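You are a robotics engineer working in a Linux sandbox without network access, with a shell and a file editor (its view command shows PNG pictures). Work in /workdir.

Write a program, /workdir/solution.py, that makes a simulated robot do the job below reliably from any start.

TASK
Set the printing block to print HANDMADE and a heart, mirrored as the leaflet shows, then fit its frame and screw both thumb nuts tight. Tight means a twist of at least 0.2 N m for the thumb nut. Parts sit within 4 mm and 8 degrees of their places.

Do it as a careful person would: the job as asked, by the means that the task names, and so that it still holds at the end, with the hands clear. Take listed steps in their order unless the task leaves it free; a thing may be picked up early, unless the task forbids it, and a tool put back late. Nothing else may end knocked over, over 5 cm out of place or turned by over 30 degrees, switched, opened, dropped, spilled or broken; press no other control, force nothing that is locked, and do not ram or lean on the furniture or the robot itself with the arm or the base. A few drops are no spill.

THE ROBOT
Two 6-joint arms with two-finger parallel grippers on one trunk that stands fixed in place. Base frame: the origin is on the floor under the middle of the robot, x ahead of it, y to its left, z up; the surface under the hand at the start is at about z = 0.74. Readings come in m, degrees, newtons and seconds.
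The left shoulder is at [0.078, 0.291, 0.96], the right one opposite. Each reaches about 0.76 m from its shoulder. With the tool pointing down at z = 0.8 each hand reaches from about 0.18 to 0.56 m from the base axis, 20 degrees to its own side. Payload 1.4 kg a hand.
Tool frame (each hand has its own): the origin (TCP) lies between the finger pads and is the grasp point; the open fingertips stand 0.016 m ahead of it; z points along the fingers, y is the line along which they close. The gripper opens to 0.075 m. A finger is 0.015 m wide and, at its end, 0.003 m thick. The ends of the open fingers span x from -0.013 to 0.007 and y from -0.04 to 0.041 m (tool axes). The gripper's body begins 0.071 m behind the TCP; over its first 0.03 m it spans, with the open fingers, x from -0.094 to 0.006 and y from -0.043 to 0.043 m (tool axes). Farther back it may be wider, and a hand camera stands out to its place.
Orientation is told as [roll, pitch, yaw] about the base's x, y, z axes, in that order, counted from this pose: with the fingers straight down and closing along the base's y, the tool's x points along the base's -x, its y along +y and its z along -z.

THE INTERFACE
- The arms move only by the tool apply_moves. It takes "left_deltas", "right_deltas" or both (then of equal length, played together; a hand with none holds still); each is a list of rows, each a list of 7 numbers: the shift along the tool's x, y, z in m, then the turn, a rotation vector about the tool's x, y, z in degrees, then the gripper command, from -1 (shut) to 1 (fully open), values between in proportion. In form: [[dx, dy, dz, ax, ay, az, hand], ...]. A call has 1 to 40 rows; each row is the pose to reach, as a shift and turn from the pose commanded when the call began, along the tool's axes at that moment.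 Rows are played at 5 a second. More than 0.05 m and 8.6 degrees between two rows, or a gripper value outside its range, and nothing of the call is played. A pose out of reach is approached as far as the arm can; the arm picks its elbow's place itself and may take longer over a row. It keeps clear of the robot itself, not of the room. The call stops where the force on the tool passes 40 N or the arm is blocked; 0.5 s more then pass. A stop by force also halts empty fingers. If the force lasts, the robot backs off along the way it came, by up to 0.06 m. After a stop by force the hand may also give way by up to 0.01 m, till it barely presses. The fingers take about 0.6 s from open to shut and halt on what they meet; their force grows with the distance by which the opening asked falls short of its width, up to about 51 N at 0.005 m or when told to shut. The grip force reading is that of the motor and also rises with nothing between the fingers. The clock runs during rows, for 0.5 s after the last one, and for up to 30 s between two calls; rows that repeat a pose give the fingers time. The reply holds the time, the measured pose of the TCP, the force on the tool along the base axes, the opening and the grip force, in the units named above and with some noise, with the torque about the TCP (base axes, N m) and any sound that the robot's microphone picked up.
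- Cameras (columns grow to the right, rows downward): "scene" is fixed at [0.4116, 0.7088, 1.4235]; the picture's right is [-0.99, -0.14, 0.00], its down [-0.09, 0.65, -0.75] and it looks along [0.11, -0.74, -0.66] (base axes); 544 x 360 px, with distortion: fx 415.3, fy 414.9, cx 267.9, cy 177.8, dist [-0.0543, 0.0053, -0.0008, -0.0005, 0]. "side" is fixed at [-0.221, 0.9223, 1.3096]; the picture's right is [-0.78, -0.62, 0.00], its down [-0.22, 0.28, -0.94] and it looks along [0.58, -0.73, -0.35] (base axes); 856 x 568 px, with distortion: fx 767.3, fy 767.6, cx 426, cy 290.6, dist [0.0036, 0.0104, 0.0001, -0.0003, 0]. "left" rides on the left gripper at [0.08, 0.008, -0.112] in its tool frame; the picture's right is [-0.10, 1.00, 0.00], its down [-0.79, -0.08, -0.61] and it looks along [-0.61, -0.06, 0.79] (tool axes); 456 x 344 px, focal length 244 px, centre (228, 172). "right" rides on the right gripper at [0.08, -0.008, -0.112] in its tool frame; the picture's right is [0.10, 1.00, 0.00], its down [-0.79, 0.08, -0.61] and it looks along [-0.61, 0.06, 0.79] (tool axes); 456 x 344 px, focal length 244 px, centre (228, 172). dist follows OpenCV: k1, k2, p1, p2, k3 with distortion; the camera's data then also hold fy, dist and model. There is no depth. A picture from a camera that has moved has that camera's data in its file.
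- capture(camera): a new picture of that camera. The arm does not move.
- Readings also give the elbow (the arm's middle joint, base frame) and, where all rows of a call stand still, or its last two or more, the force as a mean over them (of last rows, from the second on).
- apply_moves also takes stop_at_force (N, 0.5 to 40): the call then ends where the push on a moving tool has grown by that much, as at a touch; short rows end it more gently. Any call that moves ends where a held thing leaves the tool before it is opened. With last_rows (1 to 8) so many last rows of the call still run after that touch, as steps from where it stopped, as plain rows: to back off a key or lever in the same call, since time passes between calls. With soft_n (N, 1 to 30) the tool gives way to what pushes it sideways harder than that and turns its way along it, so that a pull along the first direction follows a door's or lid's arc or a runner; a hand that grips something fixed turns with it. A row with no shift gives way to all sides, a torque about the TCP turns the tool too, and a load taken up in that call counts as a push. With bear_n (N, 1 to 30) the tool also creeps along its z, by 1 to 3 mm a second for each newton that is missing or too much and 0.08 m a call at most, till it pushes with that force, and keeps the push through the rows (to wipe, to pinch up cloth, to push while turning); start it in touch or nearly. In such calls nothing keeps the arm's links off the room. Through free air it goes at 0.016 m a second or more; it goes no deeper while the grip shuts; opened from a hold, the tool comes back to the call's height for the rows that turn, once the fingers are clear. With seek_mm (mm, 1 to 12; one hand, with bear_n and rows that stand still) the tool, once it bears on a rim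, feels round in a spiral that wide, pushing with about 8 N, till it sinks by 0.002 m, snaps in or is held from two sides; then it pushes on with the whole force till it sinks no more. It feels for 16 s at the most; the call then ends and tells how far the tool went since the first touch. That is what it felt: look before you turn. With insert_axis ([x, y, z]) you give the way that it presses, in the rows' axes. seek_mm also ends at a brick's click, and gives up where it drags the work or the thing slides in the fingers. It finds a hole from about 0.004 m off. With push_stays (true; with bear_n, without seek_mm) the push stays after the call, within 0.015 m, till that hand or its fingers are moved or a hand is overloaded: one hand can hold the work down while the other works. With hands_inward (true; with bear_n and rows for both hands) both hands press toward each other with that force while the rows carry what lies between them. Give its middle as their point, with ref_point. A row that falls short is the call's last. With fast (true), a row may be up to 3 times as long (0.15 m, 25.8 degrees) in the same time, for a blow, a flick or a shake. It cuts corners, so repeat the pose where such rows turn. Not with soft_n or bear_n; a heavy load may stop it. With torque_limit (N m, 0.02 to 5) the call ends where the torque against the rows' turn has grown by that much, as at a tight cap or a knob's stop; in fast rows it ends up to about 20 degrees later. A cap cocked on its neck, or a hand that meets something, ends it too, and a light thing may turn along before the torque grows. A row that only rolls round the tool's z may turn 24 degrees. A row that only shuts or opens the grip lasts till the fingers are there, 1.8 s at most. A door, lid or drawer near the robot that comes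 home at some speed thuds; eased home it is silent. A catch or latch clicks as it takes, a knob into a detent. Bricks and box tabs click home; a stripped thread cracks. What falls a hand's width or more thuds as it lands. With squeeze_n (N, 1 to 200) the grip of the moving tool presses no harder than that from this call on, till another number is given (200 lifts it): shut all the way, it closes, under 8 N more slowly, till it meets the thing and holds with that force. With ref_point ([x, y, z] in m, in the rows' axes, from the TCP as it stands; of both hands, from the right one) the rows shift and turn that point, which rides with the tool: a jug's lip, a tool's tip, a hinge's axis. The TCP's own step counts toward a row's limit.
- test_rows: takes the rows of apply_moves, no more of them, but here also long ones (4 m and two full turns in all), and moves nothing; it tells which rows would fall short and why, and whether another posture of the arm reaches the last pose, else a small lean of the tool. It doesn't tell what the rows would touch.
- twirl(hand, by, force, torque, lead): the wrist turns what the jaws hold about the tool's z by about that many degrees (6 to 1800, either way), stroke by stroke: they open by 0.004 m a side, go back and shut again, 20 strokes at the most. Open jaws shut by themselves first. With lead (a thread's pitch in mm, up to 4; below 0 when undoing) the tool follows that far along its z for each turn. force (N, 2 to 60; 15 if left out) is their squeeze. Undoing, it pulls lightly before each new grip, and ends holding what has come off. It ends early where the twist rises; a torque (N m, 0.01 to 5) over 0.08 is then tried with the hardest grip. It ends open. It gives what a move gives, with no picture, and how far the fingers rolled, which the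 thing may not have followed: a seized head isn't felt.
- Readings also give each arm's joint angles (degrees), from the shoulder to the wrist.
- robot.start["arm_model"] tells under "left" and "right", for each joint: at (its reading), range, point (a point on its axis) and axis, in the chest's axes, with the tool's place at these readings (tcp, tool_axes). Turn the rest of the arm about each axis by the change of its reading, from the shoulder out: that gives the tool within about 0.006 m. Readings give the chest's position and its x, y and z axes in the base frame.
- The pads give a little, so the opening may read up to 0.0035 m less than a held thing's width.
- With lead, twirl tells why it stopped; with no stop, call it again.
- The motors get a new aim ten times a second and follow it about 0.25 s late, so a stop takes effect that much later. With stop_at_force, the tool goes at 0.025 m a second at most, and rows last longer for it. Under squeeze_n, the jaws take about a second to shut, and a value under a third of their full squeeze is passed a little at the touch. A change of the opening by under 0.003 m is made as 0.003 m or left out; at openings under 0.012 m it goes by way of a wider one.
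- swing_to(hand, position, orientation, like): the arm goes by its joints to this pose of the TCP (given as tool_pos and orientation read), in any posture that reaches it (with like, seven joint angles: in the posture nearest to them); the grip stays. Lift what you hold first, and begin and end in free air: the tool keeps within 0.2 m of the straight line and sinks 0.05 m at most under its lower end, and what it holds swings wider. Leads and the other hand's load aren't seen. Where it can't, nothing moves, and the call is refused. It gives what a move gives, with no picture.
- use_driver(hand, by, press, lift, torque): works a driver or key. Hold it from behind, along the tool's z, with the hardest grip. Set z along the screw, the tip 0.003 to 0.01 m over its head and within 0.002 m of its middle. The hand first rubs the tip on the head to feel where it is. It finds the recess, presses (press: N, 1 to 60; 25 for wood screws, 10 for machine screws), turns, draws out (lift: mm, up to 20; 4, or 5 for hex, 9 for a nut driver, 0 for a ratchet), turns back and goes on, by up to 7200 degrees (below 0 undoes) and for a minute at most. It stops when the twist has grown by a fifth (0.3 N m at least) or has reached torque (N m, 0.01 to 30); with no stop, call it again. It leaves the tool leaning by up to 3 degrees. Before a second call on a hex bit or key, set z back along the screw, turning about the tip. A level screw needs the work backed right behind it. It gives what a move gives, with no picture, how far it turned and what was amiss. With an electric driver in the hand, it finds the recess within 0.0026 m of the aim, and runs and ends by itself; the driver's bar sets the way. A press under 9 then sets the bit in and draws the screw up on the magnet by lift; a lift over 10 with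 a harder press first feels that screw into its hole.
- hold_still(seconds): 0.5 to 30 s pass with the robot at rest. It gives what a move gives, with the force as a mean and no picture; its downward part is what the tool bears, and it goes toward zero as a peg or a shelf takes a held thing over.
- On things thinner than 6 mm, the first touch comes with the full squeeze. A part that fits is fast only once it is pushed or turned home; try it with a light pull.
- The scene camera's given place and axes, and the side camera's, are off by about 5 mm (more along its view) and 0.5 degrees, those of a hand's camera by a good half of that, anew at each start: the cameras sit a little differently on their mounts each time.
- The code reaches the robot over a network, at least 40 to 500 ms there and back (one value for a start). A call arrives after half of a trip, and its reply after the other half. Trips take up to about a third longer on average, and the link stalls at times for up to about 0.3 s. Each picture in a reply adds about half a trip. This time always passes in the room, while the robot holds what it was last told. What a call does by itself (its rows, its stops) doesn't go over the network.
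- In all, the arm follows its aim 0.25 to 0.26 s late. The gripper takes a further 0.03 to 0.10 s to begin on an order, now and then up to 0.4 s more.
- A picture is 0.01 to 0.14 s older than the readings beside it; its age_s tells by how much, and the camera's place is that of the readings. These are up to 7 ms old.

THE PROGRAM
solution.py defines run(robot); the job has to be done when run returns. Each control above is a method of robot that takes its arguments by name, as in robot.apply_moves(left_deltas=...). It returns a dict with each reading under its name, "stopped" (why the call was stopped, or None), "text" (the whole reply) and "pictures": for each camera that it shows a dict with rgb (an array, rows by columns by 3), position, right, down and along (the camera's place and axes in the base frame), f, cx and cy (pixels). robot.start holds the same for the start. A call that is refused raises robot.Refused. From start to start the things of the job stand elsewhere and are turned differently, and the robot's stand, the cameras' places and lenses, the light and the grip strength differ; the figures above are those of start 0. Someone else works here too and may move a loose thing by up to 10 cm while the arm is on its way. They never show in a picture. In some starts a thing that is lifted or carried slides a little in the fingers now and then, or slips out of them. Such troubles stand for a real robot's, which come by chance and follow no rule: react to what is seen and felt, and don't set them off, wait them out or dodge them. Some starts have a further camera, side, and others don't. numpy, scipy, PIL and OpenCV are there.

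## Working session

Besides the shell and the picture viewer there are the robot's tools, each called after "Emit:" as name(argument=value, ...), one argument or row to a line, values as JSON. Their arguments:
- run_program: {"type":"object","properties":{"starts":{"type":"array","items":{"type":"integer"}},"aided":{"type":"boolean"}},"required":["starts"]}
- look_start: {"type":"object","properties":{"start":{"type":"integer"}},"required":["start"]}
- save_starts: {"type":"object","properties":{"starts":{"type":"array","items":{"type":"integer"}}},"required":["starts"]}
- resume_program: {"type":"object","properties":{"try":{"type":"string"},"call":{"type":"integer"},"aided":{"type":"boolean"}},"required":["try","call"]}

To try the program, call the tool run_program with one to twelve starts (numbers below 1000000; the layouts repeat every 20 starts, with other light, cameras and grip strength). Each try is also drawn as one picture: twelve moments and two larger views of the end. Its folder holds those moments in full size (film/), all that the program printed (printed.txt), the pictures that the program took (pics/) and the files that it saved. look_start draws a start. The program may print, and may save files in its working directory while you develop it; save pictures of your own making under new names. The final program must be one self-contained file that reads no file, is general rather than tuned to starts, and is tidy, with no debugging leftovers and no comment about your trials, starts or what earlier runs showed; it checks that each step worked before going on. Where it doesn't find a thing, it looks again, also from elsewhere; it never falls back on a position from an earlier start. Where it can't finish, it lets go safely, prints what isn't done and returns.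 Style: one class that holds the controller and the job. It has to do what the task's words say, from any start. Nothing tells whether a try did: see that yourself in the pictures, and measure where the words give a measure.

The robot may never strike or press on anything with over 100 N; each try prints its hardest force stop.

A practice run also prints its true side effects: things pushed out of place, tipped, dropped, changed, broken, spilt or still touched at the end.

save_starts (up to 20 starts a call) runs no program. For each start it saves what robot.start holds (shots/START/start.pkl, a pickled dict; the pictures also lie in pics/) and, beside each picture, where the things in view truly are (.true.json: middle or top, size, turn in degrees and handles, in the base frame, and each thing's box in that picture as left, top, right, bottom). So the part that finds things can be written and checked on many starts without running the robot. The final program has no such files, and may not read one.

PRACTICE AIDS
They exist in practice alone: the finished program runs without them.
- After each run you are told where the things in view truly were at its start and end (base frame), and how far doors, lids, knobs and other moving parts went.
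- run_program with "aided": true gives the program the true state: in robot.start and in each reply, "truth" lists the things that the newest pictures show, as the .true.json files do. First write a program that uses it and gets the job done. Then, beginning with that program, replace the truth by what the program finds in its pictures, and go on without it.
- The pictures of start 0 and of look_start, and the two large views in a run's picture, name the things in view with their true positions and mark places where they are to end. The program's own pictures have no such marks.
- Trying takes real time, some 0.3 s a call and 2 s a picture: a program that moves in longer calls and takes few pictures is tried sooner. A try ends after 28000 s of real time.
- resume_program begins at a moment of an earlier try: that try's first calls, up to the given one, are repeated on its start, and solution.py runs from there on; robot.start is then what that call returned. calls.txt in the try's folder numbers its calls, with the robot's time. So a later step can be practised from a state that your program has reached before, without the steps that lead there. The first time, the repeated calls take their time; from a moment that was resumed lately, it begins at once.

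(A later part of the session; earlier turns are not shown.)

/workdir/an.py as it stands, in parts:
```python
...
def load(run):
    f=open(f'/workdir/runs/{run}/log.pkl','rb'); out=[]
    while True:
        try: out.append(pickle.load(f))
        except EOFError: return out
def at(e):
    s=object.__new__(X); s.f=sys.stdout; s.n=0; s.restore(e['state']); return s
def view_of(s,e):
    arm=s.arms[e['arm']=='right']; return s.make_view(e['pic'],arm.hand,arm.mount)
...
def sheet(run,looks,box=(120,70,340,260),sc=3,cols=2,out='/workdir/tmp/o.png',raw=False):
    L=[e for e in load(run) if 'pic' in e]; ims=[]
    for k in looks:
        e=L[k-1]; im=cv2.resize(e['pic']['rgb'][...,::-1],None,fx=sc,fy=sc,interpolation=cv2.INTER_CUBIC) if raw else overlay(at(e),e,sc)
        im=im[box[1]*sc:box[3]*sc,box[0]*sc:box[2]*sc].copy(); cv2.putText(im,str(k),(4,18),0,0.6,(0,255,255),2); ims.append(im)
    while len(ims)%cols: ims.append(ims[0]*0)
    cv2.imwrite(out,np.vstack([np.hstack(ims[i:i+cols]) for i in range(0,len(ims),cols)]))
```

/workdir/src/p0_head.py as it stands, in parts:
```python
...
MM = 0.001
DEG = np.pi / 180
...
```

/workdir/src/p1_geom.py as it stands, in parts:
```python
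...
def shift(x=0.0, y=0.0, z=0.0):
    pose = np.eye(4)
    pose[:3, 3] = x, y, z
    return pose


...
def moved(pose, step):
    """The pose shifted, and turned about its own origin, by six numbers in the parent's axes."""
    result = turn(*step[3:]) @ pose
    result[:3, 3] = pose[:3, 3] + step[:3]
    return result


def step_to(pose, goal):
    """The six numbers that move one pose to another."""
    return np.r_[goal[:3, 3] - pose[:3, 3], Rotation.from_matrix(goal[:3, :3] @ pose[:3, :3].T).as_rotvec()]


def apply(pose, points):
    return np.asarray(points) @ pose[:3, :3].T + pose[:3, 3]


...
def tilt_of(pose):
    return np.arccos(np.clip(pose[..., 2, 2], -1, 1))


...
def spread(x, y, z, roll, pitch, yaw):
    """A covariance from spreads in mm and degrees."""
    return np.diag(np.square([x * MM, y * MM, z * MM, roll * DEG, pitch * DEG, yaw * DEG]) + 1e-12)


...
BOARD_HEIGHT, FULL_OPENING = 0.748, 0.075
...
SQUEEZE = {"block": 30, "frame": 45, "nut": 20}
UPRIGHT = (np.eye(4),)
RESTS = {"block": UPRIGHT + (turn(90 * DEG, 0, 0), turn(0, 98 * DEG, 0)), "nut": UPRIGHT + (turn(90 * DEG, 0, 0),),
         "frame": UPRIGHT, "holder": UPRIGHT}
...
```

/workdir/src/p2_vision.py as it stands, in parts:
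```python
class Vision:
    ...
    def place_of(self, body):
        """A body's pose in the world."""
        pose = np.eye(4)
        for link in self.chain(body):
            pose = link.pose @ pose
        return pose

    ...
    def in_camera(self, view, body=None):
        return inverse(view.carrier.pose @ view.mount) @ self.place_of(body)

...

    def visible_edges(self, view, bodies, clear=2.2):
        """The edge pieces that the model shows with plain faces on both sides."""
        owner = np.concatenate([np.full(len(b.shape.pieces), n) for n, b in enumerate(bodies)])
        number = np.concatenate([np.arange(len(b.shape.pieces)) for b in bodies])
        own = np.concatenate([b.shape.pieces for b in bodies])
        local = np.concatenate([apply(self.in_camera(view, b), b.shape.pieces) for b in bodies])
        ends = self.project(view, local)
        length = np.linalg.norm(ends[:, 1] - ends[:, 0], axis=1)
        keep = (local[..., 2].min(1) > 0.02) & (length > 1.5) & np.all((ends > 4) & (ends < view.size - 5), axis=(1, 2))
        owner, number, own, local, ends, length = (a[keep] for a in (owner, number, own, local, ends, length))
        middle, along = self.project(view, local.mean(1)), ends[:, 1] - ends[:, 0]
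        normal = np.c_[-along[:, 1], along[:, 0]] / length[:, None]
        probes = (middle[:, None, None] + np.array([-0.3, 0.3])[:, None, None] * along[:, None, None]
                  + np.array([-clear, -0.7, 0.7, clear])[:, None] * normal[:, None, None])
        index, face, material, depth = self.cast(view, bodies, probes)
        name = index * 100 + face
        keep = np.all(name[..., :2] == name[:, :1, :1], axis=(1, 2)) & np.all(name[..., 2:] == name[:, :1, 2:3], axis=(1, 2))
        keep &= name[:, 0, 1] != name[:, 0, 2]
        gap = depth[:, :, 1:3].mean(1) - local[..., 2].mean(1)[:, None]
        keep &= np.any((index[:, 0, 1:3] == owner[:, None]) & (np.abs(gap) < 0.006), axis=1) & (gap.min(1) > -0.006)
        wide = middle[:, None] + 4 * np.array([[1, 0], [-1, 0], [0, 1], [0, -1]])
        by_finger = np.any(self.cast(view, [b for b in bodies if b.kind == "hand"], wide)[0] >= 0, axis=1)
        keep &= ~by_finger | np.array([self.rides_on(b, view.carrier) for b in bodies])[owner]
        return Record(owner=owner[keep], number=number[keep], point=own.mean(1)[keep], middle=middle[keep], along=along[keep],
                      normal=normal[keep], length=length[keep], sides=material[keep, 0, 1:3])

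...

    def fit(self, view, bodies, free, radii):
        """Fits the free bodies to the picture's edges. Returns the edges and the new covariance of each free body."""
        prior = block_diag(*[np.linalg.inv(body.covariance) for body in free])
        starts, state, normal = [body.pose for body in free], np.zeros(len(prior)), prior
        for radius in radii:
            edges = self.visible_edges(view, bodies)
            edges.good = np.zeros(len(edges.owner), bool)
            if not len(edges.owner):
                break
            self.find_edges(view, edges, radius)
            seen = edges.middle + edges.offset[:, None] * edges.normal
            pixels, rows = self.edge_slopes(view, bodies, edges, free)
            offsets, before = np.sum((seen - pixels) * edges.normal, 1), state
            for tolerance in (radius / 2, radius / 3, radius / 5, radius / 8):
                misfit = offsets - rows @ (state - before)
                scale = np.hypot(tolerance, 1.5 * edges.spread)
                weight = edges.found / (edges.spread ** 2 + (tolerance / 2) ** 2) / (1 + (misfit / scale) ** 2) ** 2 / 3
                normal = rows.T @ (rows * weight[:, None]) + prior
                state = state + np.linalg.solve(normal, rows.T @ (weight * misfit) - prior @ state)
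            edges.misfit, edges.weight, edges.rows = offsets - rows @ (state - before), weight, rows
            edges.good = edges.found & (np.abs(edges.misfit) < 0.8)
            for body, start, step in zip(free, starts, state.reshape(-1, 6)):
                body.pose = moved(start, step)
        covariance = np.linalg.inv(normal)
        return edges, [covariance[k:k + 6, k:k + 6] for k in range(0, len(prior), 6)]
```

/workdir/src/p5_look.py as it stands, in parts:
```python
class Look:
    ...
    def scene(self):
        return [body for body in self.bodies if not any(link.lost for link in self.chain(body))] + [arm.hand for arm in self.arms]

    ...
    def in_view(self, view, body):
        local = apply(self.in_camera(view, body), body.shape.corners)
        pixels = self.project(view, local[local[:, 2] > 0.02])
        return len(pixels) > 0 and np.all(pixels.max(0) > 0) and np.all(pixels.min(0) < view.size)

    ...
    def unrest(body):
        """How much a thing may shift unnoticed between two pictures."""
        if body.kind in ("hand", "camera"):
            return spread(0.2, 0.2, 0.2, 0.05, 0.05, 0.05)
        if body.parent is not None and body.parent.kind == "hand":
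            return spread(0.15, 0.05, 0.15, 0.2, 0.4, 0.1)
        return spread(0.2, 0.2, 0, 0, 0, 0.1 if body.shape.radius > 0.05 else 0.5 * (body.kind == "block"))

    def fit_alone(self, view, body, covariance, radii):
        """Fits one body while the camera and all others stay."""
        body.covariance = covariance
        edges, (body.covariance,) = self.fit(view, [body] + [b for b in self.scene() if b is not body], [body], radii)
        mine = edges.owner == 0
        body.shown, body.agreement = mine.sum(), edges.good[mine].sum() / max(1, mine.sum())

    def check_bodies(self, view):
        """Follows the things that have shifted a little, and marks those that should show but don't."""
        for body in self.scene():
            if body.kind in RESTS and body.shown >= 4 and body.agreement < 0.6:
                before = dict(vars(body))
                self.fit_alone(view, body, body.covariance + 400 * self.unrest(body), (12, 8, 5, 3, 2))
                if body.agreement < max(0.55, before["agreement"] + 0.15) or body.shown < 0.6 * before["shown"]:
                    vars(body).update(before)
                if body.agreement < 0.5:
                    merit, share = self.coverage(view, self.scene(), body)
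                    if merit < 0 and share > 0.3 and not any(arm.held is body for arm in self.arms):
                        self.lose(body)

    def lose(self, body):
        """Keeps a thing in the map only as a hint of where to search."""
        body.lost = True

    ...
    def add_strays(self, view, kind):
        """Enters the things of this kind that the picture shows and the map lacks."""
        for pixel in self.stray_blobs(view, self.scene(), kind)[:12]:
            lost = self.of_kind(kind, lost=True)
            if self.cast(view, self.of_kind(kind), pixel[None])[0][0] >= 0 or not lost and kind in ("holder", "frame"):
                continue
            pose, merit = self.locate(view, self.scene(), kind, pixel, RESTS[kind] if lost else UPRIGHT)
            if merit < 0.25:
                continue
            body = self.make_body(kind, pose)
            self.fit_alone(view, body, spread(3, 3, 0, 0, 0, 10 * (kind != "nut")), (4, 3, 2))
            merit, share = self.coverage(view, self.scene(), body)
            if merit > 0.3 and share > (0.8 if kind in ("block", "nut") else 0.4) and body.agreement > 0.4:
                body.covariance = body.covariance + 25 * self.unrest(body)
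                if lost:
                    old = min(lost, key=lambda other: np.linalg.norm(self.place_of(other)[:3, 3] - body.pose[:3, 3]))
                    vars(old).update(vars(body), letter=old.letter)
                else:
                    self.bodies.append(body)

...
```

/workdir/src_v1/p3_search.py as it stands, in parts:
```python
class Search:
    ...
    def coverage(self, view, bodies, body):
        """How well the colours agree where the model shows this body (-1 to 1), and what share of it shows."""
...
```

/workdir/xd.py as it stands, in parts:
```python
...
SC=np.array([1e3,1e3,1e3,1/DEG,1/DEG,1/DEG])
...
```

```bash
cd /workdir && ls runs | tail -5 && cut -c1-210 runs/012_start1/trace.txt | sed -n 1,200p | grep -v "  move" | head -70
```

```text
009_start3
010_start3
011_start3
012_start1
012_start3
3 look 1 l True 214 0.95 inn [-1.3 -7.2 -4.1  0.1  0.7 -2.1] 1.7s  
5 look 2 l True 205 0.99 inn [-0.7  1.4 -1.  -0.1 -0.  -0. ] 1.0s  
7 look 3 l True 173 0.89 inn [0.8 1.1 0.3 0.4 0.  0.1] 1.1s  
10 look 4 r True 280 0.86 inn [ -2.4 -12.6  -0.6   1.6   2.    0.2] 2.0s  [('nut', None, 29, 0.38, True)]
12 look 5 r True 273 0.96 inn [ 0.8 -1.2 -0.1  0.2  0.  -0. ] 1.1s  [('nut', None, 0, 0.0, True)]
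14 look 6 r True 189 0.89 inn [-0.5  0.5 -0.6 -0.   0.3  0.2] 1.1s  [('nut', None, 0, 0.0, True)]
14 STEP set the H in place 1
14 PLAN block H right psi 96 slant 25 None 0.1s
16 look 7 r True 280 0.85 inn [ 1.  -1.4 -0.3  0.1 -0.2 -0.1] 0.5s  [('nut', None, 0, 0.0, True)]
21 look 8 r True 233 0.89 inn [ 0.9 -0.3 -1.2 -0.2  0.1  0.1] 0.6s ('held', 30, 0.63, array([-1.2,  0.1, -0.6, -0.5, -3.4, -0.4])) [('nut', None, 28, 0.54, False)]
23 look 9 r True 251 0.9 inn [-0.3 -0.6 -1.4 -0.   0.   0.1] 0.2s ('held', 31, 0.71, array([ 0. ,  0.1, -0.2, -0.1, -0.1, -0. ])) [('nut', None, 29, 0.59, False)]
28 look 10 r True 258 0.9 inn [-0.2  0.2 -0.2 -0.2  0.  -0. ] 0.1s  
28 STEP set the A in place 2
28 PLAN block A left psi -87 slant 25 None 0.1s
31 look 11 l True 297 0.91 inn [ 0.3 -1.2 -0.2  0.1 -0.3 -0.1] 0.5s  [('block', 'H', 6, 0.17, False)]
37 look 12 l True 195 0.89 inn [ 0.6 -0.4 -0.8  0.5  0.  -0.1] 0.9s ('held', 20, 0.5, array([ 0.4,  0.3, -0.1, -0.1,  0.1,  0.2])) [('block', 'A', 20, 0.5, False)]
39 look 13 l True 179 0.87 inn [ 0.9  0.4 -0.4  0.   0.1  0.1] 0.2s ('held', 23, 0.61, array([-1.9, -0. , -0.4, -0.1, -4.1, -0. ])) 
44 look 14 l True 182 0.95 inn [ 1.   0.4  0.5  0.2 -0.1  0.1] 0.1s  
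44 STEP set the N in place 3
44 PLAN block N left psi -93 slant 25 None 0.1s
46 look 15 l True 223 0.82 inn [-0.1 -1.5 -1.   0.1  0.2 -0.1] 0.6s  [('block', 'D', 30, 0.43, False)]
52 look 16 l True 213 0.86 inn [-0.4 -0.3 -0.5  0.1  0.1 -0. ] 0.4s ('held', 24, 0.21, array([-0.2, -0. , -0.1,  0.2,  0.1, -0.1])) [('block', 'N', 24, 0.21, False)]
53 look 17 l True 212 0.87 inn [ 0.  -0.1  0.   0.  -0.   0. ] 0.4s ('held', 24, 0.25, array([-0.1, -0. , -0.1,  0. ,  0. ,  0. ])) [('block', 'N', 24, 0.25, False)]
53 TROUBLE the block is not seen where it should be
56 look 18 l True 214 0.79 inn [ 0.1  1.1 -0.5  0.1 -0.1  0. ] 1.0s ('held', 24, 0.21, array([-0.1,  0. , -0. ,  0.1,  0. , -0.1])) [('block', 'N', 24, 0.21, False)]
57 look 19 l True 212 0.81 inn [ 0.1 -0.1  0.1  0.  -0.  -0. ] 0.8s ('held', 24, 0.21, array([-0.1,  0. , -0. ,  0. ,  0. , -0.1])) [('block', 'N', 24, 0.21, False)]
57 STEP set the N in place 3
57 PLAN block N left psi -90 slant 25 None 0.1s
59 look 20 l True 231 0.76 inn [-0.8 -0.4  0.3 -0.   0.1 -0.1] 0.9s ('held', 38, 0.0, array([0., 0., 0., 0., 0., 0.])) [('block', 'N', 38, 0.0, False)]
60 look 21 l True 224 0.77 inn [ 0.  -0.1  0.2 -0.  -0.   0. ] 0.9s ('held', 38, 0.0, array([0., 0., 0., 0., 0., 0.])) [('block', 'N', 38, 0.0, False)]
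60 TROUBLE the block is not seen where it should be
63 look 22 l True 217 0.72 inn [ 0.7  0.7  0.4 -0.  -0.2  0.1] 1.1s ('held', 38, 0.0, array([-0., -0.,  0., -0.,  0., -0.])) [('nut', None, 12, 0.58, False), ('block', 'N', 38, 0.0, False)]
64 look 23 l True 218 0.72 inn [-0.1  0.1 -0.2  0.   0.  -0. ] 0.8s ('held', 38, 0.0, array([-0., -0., -0., -0.,  0., -0.])) [('block', 'N', 38, 0.0, False)]
64 STEP set the N in place 3
64 PLAN block N left psi -90 slant 25 None 0.1s
66 look 24 l True 230 0.76 inn [-0.9 -0.3 -0.3  0.1  0.3 -0.1] 0.9s ('held', 38, 0.0, array([0., 0., 0., 0., 0., 0.])) [('block', 'N', 38, 0.0, False)]
67 look 25 l True 225 0.78 inn [-0.1  0.1  0.2  0.   0.   0. ] 0.8s ('held', 38, 0.0, array([0., 0., 0., 0., 0., 0.])) [('block', 'N', 38, 0.0, False)]
67 TROUBLE the block is not seen where it should be
70 look 26 l True 223 0.74 inn [ 0.6 -0.4  0.1 -0.2 -0.3 -0.2] 0.8s ('held', 38, 0.08, array([ 0.2, -0. ,  0.1, -0. , -0.4, -0. ])) [('block', 'N', 38, 0.08, False)]
71 look 27 l True 223 0.75 inn [ 0.1 -0.1 -0.1 -0.  -0.1 -0. ] 0.9s ('held', 38, 0.08, array([ 0. ,  0. , -0. , -0.1, -0. ,  0. ])) [('block', 'N', 38, 0.08, False)]
71 STEP set the N in place 3
71 PLAN block N left psi -90 slant 25 None 0.1s
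73 look 28 l True 229 0.77 inn [-0.7  0.1 -0.2  0.2  0.3  0.1] 0.8s ('held', 38, 0.0, array([0., 0., 0., 0., 0., 0.])) [('block', 'N', 38, 0.0, False)]
74 look 29 l True 227 0.76 inn [ 0.1 -0.1  0.2 -0.  -0.   0. ] 0.8s ('held', 38, 0.0, array([0., 0., 0., 0., 0., 0.])) [('block', 'N', 38, 0.0, False)]
74 TROUBLE the block is not seen where it should be
77 look 30 l True 211 0.75 inn [ 0.6  0.8 -0.  -0.1 -0.2  0.1] 0.9s ('held', 38, 0.05, array([-0. , -0. , -0. , -0.1, -0. , -0. ])) [('block', 'N', 38, 0.05, False)]
78 look 31 l True 211 0.73 inn [ 0.  -0.1 -0.1 -0.  -0.  -0. ] 0.9s ('held', 38, 0.05, array([ 0. , -0. , -0. , -0.1, -0. ,  0. ])) [('block', 'N', 38, 0.05, False)]
78 STEP set the N in place 3
78 PLAN block N left psi -90 slant 25 None 0.1s
80 look 32 l True 219 0.76 inn [-0.7 -0.3 -0.1  0.2  0.2 -0.1] 0.8s ('held', 38, 0.0, array([0., 0., 0., 0., 0., 0.])) [('block', 'N', 38, 0.0, False)]
81 look 33 l True 221 0.77 inn [ 0.1  0.   0.3 -0.  -0.   0. ] 0.8s ('held', 38, 0.0, array([0., 0., 0., 0., 0., 0.])) [('block', 'N', 38, 0.0, False)]
81 TROUBLE the block is not seen where it should be
84 look 34 l True 212 0.75 inn [ 0.7  0.   0.1 -0.1 -0.2  0.1] 0.7s ('held', 38, 0.05, array([ 0.1, -0. , -0.1, -0. , -0.2,  0. ])) [('block', 'N', 38, 0.05, False)]
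85 look 35 l True 213 0.74 inn [-0.  -0.  -0.2 -0.  -0.  -0. ] 0.8s ('held', 38, 0.08, array([ 0.1, -0. , -0. ,  0. , -0.2,  0. ])) [('block', 'N', 38, 0.08, False)]
85 STEP set the N in place 3
85 PLAN block N left psi -90 slant 25 None 0.1s
87 look 36 l True 230 0.76 inn [-0.7  0.2 -0.4  0.2  0.2 -0.1] 0.8s ('held', 38, 0.0, array([0., 0., 0., 0., 0., 0.])) [('block', 'N', 38, 0.0, False)]
88 look 37 l True 229 0.76 inn [ 0.1 -0.   0.2 -0.  -0.  -0. ] 0.8s ('held', 38, 0.0, array([0., 0., 0., 0., 0., 0.])) [('block', 'N', 38, 0.0, False)]
88 TROUBLE the block is not seen where it should be
91 look 38 l True 215 0.77 inn [ 0.5  0.1  0.3 -0.2 -0.2  0. ] 0.9s ('held', 37, 0.05, array([-0. , -0. ,  0. , -0.2, -0. ,  0. ])) [('block', 'N', 37, 0.05, False)]
92 look 39 l True 215 0.77 inn [-0.1  0.  -0.2  0.   0.  -0. ] 0.9s ('held', 37, 0.08, array([ 0. , -0. , -0. , -0.3, -0. ,  0. ])) [('block', 'N', 37, 0.08, False)]
92 STEP set the N in place 3
92 PLAN block N left psi -90 slant 25 None 0.1s
94 look 40 l True 227 0.76 inn [-1.4 -1.1 -0.2  0.1  0.2 -0.3] 0.8s ('held', 37, 0.0, array([-0.,  0.,  0., -0.,  0.,  0.])) [('block', 'N', 37, 0.0, False)]
95 look 41 l True 227 0.78 inn [ 0.1 -0.1  0.2  0.  -0.   0. ] 0.9s ('held', 37, 0.0, array([-0., -0.,  0., -0.,  0.,  0.])) [('block', 'N', 37, 0.0, False)]
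95 TROUBLE the block is not seen where it should be
98 look 42 l True 214 0.73 inn [ 1.2  1.2  0.3 -0.1 -0.1  0.2] 0.9s ('held', 37, 0.05, array([ 0.2, -0. , -0. ,  0. , -0.4, -0. ])) [('nut', None, 14, 0.5, False), ('block', 'N', 37, 0.05, False)]
99 look 43 l True 214 0.74 inn [-0.   0.1 -0.1  0.   0.   0. ] 0.9s ('held', 37, 0.05, array([ 0.1, -0. , -0.1, -0.1,  0. , -0. ])) [('nut', None, 14, 0.5, False), ('block', 'N', 37, 0.05, False)]
99 STEP set the N in place 3
99 PLAN block N left psi -90 slant 26 None 0.1s
```

```bash
cd /workdir && cat > /tmp/a1.py <<'E'
exec(open('/workdir/an.py').read())
sheet('012_start1',[8,12,13,16],box=(150,90,320,240),sc=4,cols=2)
L=[e for e in load('012_start1') if 'pic' in e]
for k in (8,9,12,13,15,16,17):
    e=L[k-1]; s=at(e); a=s.arms[e['arm']=='right']
    if a.held:
        P=s.place_of(a.held); c=apply(P,[0,0,0.018])+[0,0,BOARD_HEIGHT]
        t=min(e['truth'],key=lambda t:np.linalg.norm(np.array(t.get('centre',[9,9,9]))-c))
        print(k,t['name'],(np.array(t['centre'])-c)*1e3,t.get('tilt'),tilt_of(P)/DEG)
E
python3 /tmp/a1.py
```

```text
8 letter h block [ 0.3  9.6 -0.8] 10 10.130530420888661
9 letter h block [ 0.7  9.3 -1.6] 16 14.820341102703708
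12 letter a block [0.7 9.7 0.7] 11 10.204154352939652
13 letter a block [ 0.8  9.8 -0.5] 15 14.99558959598041
16 letter n block [-0.4  8.   3.4] 10 9.685429816129188
17 letter n block [-0.4  8.2  3.3] 10 9.693109962233386
```

View /workdir/tmp/o.png

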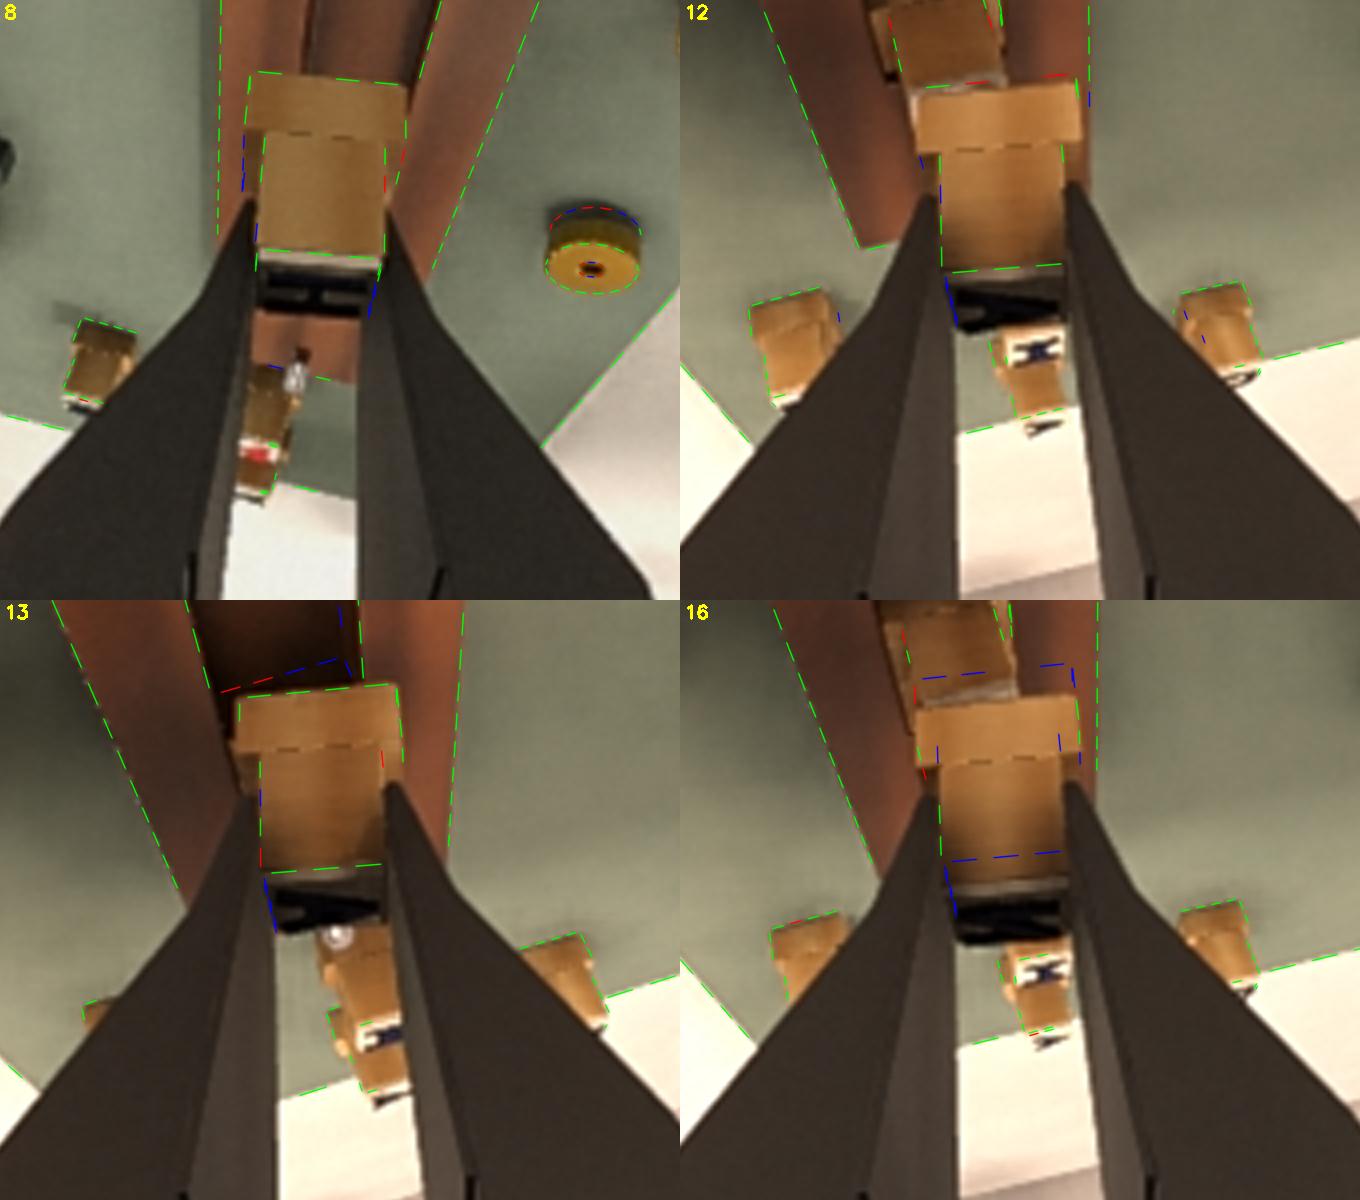

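```bash
cd /workdir && python3 - <<'E'
import re
p='src/p5_look.py'; s=open(p).read()
old=s[s.index("    def check_bodies(self, view):"):s.index("    def lose(self, body):")]
new='''    def refit(self, view, body, steps, covariance):
        """Fits a body from its pose moved by each of these steps, and keeps the fit that the picture supports best."""
        others = [other for other in self.scene() if other is not body and (other.kind == "hand" or self.in_view(view, other))]
        tries = [dict(vars(body))]
        for step in steps:
            body.pose = moved(tries[0]["pose"], step)
            self.fit_alone(view, body, covariance, (5, 3, 2), others)
            tries.append(dict(vars(body)))
        merits = [fit["agreement"] * fit["shown"] / (fit["shown"] + 8) for fit in tries]
        merits[0] += 0.04
        vars(body).update(tries[np.argmax(merits)])

    def check_bodies(self, view):
        """Follows the things that have shifted a little, and marks those that should show but don't."""
        for body in self.scene():
            if any(arm.held is body for arm in self.arms):
                across = view.mount[:3, 1] * [1, 0, 1]
                self.refit(view, body, [np.r_[across * slide * MM, 0, twist * DEG, 0] for slide, twist in SLIDES],
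                           body.covariance + 60 * self.unrest(body))
            elif body.kind in RESTS and body.shown >= 4 and body.agreement < 0.6:
                if body.parent is None:
                    self.refit(view, body, [[x * MM, y * MM, 0, 0, 0, 0] for x, y in NUDGES], body.covariance + 100 * self.unrest(body))
                if body.agreement < 0.5:
                    merit, share = self.coverage(view, self.scene(), body)
                    if merit < 0 and share > 0.3:
                        self.lose(body)

'''
s=s.replace(old,new)
s=s.replace('''    def fit_alone(self, view, body, covariance, radii):
        """Fits one body while the camera and all others stay."""
        body.covariance = covariance
        edges, (body.covariance,) = self.fit(view, [body] + [b for b in self.scene() if b is not body], [body], radii)
        mine = edges.owner == 0
        body.shown, body.agreement = mine.sum(), edges.good[mine].sum() / max(1, mine.sum())
''','''    def fit_alone(self, view, body, covariance, radii, others):
        """Fits one body while the camera and the others stay."""
        body.covariance = covariance
        edges, (body.covariance,) = self.fit(view, [body] + others, [body], radii, 1)
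        body.shown, body.agreement = len(edges.good), edges.good.sum() / max(1, len(edges.good))
''')
s=s.replace('''self.fit_alone(view, body, spread(3, 3, 0, 0, 0, 10 * (kind != "nut")), (4, 3, 2))''','''self.fit_alone(view, body, spread(3, 3, 0, 0, 0, 10 * (kind != "nut")), (4, 3, 2), self.scene())''')
open(p,'w').write(s)
p='src/p2_vision.py'; s=open(p).read()
s=s.replace('''    def visible_edges(self, view, bodies, clear=2.2):
        """The edge pieces that the model shows with plain faces on both sides."""
        owner = np.concatenate([np.full(len(b.shape.pieces), n) for n, b in enumerate(bodies)])
        number = np.concatenate([np.arange(len(b.shape.pieces)) for b in bodies])
        own = np.concatenate([b.shape.pieces for b in bodies])
        local = np.concatenate([apply(self.in_camera(view, b), b.shape.pieces) for b in bodies])
''','''    def visible_edges(self, view, bodies, count=None, clear=2.2):
        """The edge pieces of the first so many bodies that the model shows with plain faces on both sides."""
        owner = np.concatenate([np.full(len(b.shape.pieces), n) for n, b in enumerate(bodies[:count])])
        number = np.concatenate([np.arange(len(b.shape.pieces)) for b in bodies[:count]])
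        own = np.concatenate([b.shape.pieces for b in bodies[:count]])
        local = np.concatenate([apply(self.in_camera(view, b), b.shape.pieces) for b in bodies[:count]])
''')
s=s.replace("def fit(self, view, bodies, free, radii):","def fit(self, view, bodies, free, radii, count=None):").replace("edges = self.visible_edges(view, bodies)\n","edges = self.visible_edges(view, bodies, count)\n")
open(p,'w').write(s)
p='src/p1_geom.py'; s=open(p).read()
s=s.replace('''UPRIGHT = (np.eye(4),)''','''SLIDES = [(slide, 0) for slide in (0, -4, 4, -8, 8, -12, 12)] + list(product((-4, 0, 4), (-14, 14)))
NUDGES = (0, 0), (-4, 0), (4, 0), (0, -4), (0, 4)
UPRIGHT = (np.eye(4),)''')
open(p,'w').write(s)
E
python3 build.py xd.py
cat > /tmp/a2.py <<'E'
exec(open('/workdir/an.py').read())
rng=np.random.default_rng(0)
for run in ('012_start1','012_start3'):
  L=[e for e in load(run) if 'pic' in e][:17]
  for k,e in enumerate(L,1):
    s=at(e); a=s.arms[e['arm']=='right']
    if a.held:
        v=view_of(s,e); b=a.held; P0=b.pose; C0=spread(1,.7,1,1,1.5,1)
        H=s.holder.pose
        t=min([t for t in e['truth'] if 'block' in t['name'] and 'letter' in t['name']],key=lambda t:-t['centre'][2])
        th=[t for t in e['truth'] if 'holder' in t['name']]
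        out=[]
        for i in range(6):
            st=np.r_[rng.normal()*4*MM,0,rng.normal()*4*MM,0,rng.normal()*8*DEG,0]*(i>0)
            c=apply(P0,[0,0,.024]); Q=shift(*c)@moved(np.eye(4),st)@shift(*-c)@P0
            b.pose=Q; b.covariance=C0; t0=time.process_time()
            s.fit_alone(v,b,C0,(5,3,2),[o for o in s.scene() if o is not b]); s.check_bodies(v)
            d=step_to(P0,b.pose)*SC
            out.append('%s>%s %d %.2f'%((st*SC)[[0,2,4]].round().astype(int),d[[0,2,4]].round(1),b.shown,b.agreement))
        print(k,' | '.join(out),'%.1fs'%(time.process_time()-t0))
E
OMP_NUM_THREADS=1 python3 /tmp/a2.py
```

```text
8 [0 0 0]>[ 0.  -0.1 -0.1] 30 0.60 | [ 0 -2  3]>[ -0.3  -2.  -13.7] 31 0.61 | [ 5  4 -6]>[-1.   0.9 -5.9] 30 0.60 | [-5 -2  0]>[ -1.3   0.2 -12.8] 30 0.67 | [ -9  -1 -10]>[ -9.2   3.  -25.3] 26 0.50 | [-3 -2 -3]>[ -1.3   0.2 -13. ] 29 0.66 0.3s
9 [0 0 0]>[-0. -0. -0.] 31 0.71 | [ 5 -3  3]>[ 3.8 -4.6 15.5] 23 0.57 | [ 4  0 -6]>[-0.7  0.5 -4.7] 31 0.71 | [-4 -2  2]>[-0.1  0.2  0.1] 31 0.68 | [-4 -1 -1]>[ -1.5   0.6 -12.8] 30 0.77 | [2 1 3]>[-0.5 -1.3 -9.4] 30 0.70 0.2s
12 [0 0 0]>[ 0.1 -0.1 -0. ] 20 0.50 | [ 6 -5 12]>[10.4 -7.7 11.9] 19 0.42 | [5 3 2]>[ 1.9 -0.3  3.4] 19 0.53 | [-1  6 16]>[ 1.7 -0.3  3.1] 18 0.56 | [7 5 3]>[ 1.8 -0.2  3.5] 20 0.50 | [-5  0  5]>[1.2 1.1 4.2] 19 0.58 0.2s
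13 [0 0 0]>[-0.  0. -0.] 23 0.57 | [ 3 -5 -5]>[ 4.5 -0.4  8.7] 18 0.67 | [-2 -5 14]>[ 4.4 -6.4 13.3] 17 0.71 | [-2  1 -2]>[-0.7  1.6  0.5] 14 0.93 | [6 5 5]>[ 2.3 -0.   4.5] 20 0.55 | [-9  0  5]>[-1.5  3.9  2.4] 18 0.61 0.2s
16 [0 0 0]>[-3.4 -2.6 -1.9] 16 0.50 | [-5 -3  7]>[-3.4 -4.7 -4.8] 17 0.65 | [0 8 2]>[-6.2  2.6 -0.1] 13 0.62 | [-3 -2 -9]>[ -8.3  -2.8 -11.1] 17 0.53 | [-5  3  5]>[-3.4  1.7  4.5] 16 0.50 | [ 5 -3 14]>[ 7.  -8.  13.6] 22 0.45 0.2s
17 [0 0 0]>[-3.5 -2.5 -2.4] 16 0.56 | [-3  1  8]>[-3.6 -3.7 -4.3] 17 0.59 | [  1  -2 -11]>[-6.7 -3.6 -9.9] 19 0.47 | [-6  2  8]>[-4.6 -2.1 -4.1] 16 0.56 | [-1 -4  7]>[-2.3 -7.2 -6.4] 18 0.61 | [-5 -3  5]>[-3.5 -4.4 -5.1] 17 0.59 0.2s
8 [0 0 0]>[-0.  -0.1 -0.2] 31 0.61 | [0 0 2]>[ -0.7  -1.3 -13.5] 31 0.65 | [ 3 -3 11]>[ 8.  -4.6 10.5] 32 0.56 | [3 3 9]>[ 5.2 -0.5  9.9] 32 0.56 | [3 3 1]>[ -0.9  -0.7 -13. ] 33 0.61 | [-6 -1 -6]>[ -3.    3.1 -20.5] 29 0.55 0.2s
9 [0 0 0]>[-0.  -0.1 -0.2] 28 0.79 | [-4 -4  2]>[ 0.3 -1.1 -0.7] 29 0.72 | [1 5 0]>[-0.6  1.4  0.5] 27 0.85 | [4 6 9]>[4.  0.9 9.3] 28 0.57 | [-9  5  3]>[-2.9  7.7  3.7] 30 0.53 | [2 1 3]>[1.9 0.3 3.9] 29 0.69 0.2s
12 [0 0 0]>[-0.1 -0.1 -0.4] 23 0.70 | [ 0 -3  9]>[ 5.6 -1.2  9.9] 24 0.67 | [-1  0 -7]>[-1.9  2.5 -5.8] 23 0.65 | [ -2   0 -12]>[ -4.    3.7 -26.9] 23 0.65 | [ 1  0 -9]>[-0.7  1.3  0.3] 22 0.73 | [-10   2  -2]>[-3.2  6.9  2.6] 19 0.58 0.2s
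13 [0 0 0]>[-0.1 -0.1 -0.2] 20 0.70 | [  0   0 -12]>[ -3.4   2.4 -27.4] 23 0.61 | [7 4 9]>[ 8.8  1.4 23.7] 19 0.58 | [0 4 3]>[0.6 2.2 4. ] 18 0.78 | [  2  -1 -12]>[0.9 2.4 5. ] 19 0.74 | [ 4 -8 -2]>[ 3.2 -7.2 -3.2] 22 0.55 0.3s
```

```bash
cd /workdir && cut -c1-170 runs/012_start1/trace.txt | awk '$1>=14 && $1<=53'; grep -n -i "slid\|slip" runs/012_start1/*.txt | head
```

```text
14 look 6 r True 189 0.89 inn [-0.5  0.5 -0.6 -0.   0.3  0.2] 1.1s  [('nut', None, 0, 0.0, True)]
14 STEP set the H in place 1
14 PLAN block H right psi 96 slant 25 None 0.1s
15   move r 26 t42 miss [ 0.2 -1.4 -1.8 -0.  -0.3 -0.2] open 32.0 F [-11.  -2.  -0.]  
16 look 7 r True 280 0.85 inn [ 1.  -1.4 -0.3  0.1 -0.2 -0.1] 0.5s  [('nut', None, 0, 0.0, True)]
17   move r 6 t45 miss [-0.7 -0.6 -0.9  0.   0.1  0.1] open 32.0 F [3. 1. 1.]  
18   move r 2 t47 miss [ 0.1 -0.9 -1.3  0.2 -0.1  0.1] open 17.2 F [10.  1.  2.]  
19   move r 6 t49 miss [ 0.1 -0.8 -3.6  0.1  0.   0.2] open 17.2 F [ 7.  1. -0.]  
20   move r 10 t52 miss [-0.1  1.2  2.4 -0.2 -0.1  0.1] open 17.2 F [ 7.  4. -1.]  
21 look 8 r True 233 0.89 inn [ 0.9 -0.3 -1.2 -0.2  0.1  0.1] 0.6s ('held', 30, 0.63, array([-1.2,  0.1, -0.6, -0.5, -3.4, -0.4])) [('nut', None, 28, 0.54, False)]
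22   move r 5 t55 miss [ 0.6 -0.9  0.5 -0.2  0.  -0.1] open 17.2 F [ 0. -1.  3.]  
23 look 9 r True 251 0.9 inn [-0.3 -0.6 -1.4 -0.   0.   0.1] 0.2s ('held', 31, 0.71, array([ 0. ,  0.1, -0.2, -0.1, -0.1, -0. ])) [('nut', None, 29, 0.59, False)]
24   move r 27 t62 miss [ 2.   1.8  0.7  0.5 -0.9  0.2] open 17.2 F [-6. -4.  1.]  
25   move r 7 t64 miss [-0.1  1.3  1.4  0.4 -0.2 -0.1] open 17.2 F [-8. -3.  3.]  
26   move r 2 t66 miss [-0.1  1.8  2.5  0.5 -0.3 -0.2] open 31.0 F [-1. -0.  0.]  
27   move r 6 t68 miss [ 0.7 -0.3 -1.3  0.5  0.1  0.3] open 31.0 F [ 0.  0. -4.]  
28 look 10 r True 258 0.9 inn [-0.2  0.2 -0.2 -0.2  0.  -0. ] 0.1s  
28 STEP set the A in place 2
28 PLAN block A left psi -87 slant 25 None 0.1s
29   move r 27 t74 miss [-3.   0.4  1.1 -0.1 -0.1 -0.1] open 31.0 F [ 3. -0. -1.]  
30   move l 24 t80 miss [ 3.3 -1.  -0.6 -0.1 -0.3  0.2] open 32.0 F [1. 1. 2.]  
31 look 11 l True 297 0.91 inn [ 0.3 -1.2 -0.2  0.1 -0.3 -0.1] 0.5s  [('block', 'H', 6, 0.17, False)]
32   move l 6 t83 miss [-0.9  1.5 -1.  -0.1 -0.  -0.2] open 32.0 F [-6. -1.  1.]  
33   move l 2 t84 miss [-0.3  1.  -0.6 -0.1 -0.1 -0.2] open 32.0 F [-6. -0.  0.]  
34   move l 2 t86 miss [-1.3 -0.1 -1.7 -0.1 -0.1 -0.3] open 17.2 F [2. 1. 0.]  
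35   move l 6 t88 miss [-0.   0.1  0.4 -0.1 -0.1 -0.3] open 17.2 F [-0.  0. -3.]  
36   move l 20 t93 miss [ 2.4 -1.   0.5  0.1  0.   0.3] open 17.2 F [-1.  0.  2.]  
37 look 12 l True 195 0.89 inn [ 0.6 -0.4 -0.8  0.5  0.  -0.1] 0.9s ('held', 20, 0.5, array([ 0.4,  0.3, -0.1, -0.1,  0.1,  0.2])) [('block', 'A', 20, 0.5, False)]
38   move l 5 t96 miss [-0.1  0.3 -0.5  0.2  0.5  0.1] open 17.2 F [ 8. -4. -2.]  
39 look 13 l True 179 0.87 inn [ 0.9  0.4 -0.4  0.   0.1  0.1] 0.2s ('held', 23, 0.61, array([-1.9, -0. , -0.4, -0.1, -4.1, -0. ])) 
40   move l 32 t103 miss [ 2.3 -1.6  1.  -0.1 -0.6  0.1] open 17.2 F [ 0. -0.  2.]  
41   move l 8 t106 miss [-0.4 -1.1  0.2 -0.  -0.1 -0. ] open 17.2 F [-8.  5.  2.]  
42   move l 2 t107 miss [-0.4 -1.5  0.8 -0.  -0.1 -0.1] open 31.4 F [ 1. -1.  1.]  
43   move l 6 t109 miss [ 0.4 -0.1  0.8 -0.1 -0.  -0. ] open 31.4 F [-1.  1. -2.]  
44 look 14 l True 182 0.95 inn [ 1.   0.4  0.5  0.2 -0.1  0.1] 0.1s  
44 STEP set the N in place 3
44 PLAN block N left psi -93 slant 25 None 0.1s
45   move l 15 t114 miss [-1.9 -0.7 -4.1  0.2  0.7  0.2] open 31.4 F [ 8. -1.  0.]  
46 look 15 l True 223 0.82 inn [-0.1 -1.5 -1.   0.1  0.2 -0.1] 0.6s  [('block', 'D', 30, 0.43, False)]
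47   move l 6 t116 miss [ 0.6 -0.8  1.5  0.1 -0.2 -0.1] open 31.4 F [-10.  -0.   1.]  
48   move l 2 t118 miss [ 0.3 -0.7 -0.4  0.  -0.2 -0.2] open 31.4 F [ 5. -1.  1.]  
49   move l 2 t119 miss [ 3.2 -1.   0.8 -0.1 -0.8 -0.2] open 17.2 F [-11.   0.   1.]  
50   move l 6 t121 miss [ 0.8  0.2  2.  -0.3 -0.5  0. ] open 17.2 F [-3. -1. -2.]  
51   move l 16 t125 miss [ 2.   0.2 -1.8  0.3  0.1  0.2] open 17.2 F [-8.  4.  0.]  
52 look 16 l True 213 0.86 inn [-0.4 -0.3 -0.5  0.1  0.1 -0. ] 0.4s ('held', 24, 0.21, array([-0.2, -0. , -0.1,  0.2,  0.1, -0.1])) [('block', 'N', 24, 0.21, False)]
53 look 17 l True 212 0.87 inn [ 0.  -0.1  0.   0.  -0.   0. ] 0.4s ('held', 24, 0.25, array([-0.1, -0. , -0.1,  0. ,  0. ,  0. ])) [('block', 'N', 24, 0.25, False)]
53 TROUBLE the block is not seen where it should be
```

```bash
cd /workdir && cat > /tmp/a1.py <<'E'
exec(open('/workdir/an.py').read())
sheet('012_start1',[9,13],box=(170,100,260,190),sc=8,cols=2,raw=True,out='/tmp/a.png')
sheet('012_start1',[9,13],box=(170,100,260,190),sc=8,cols=2,out='/tmp/b.png')
a=cv2.imread('/tmp/a.png'); a=(255*(a/255)**0.7).astype(np.uint8)
cv2.imwrite('/workdir/tmp/o.png',np.vstack([a,cv2.imread('/tmp/b.png')]))
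E
python3 /tmp/a1.py
```

```text
(no output)
```

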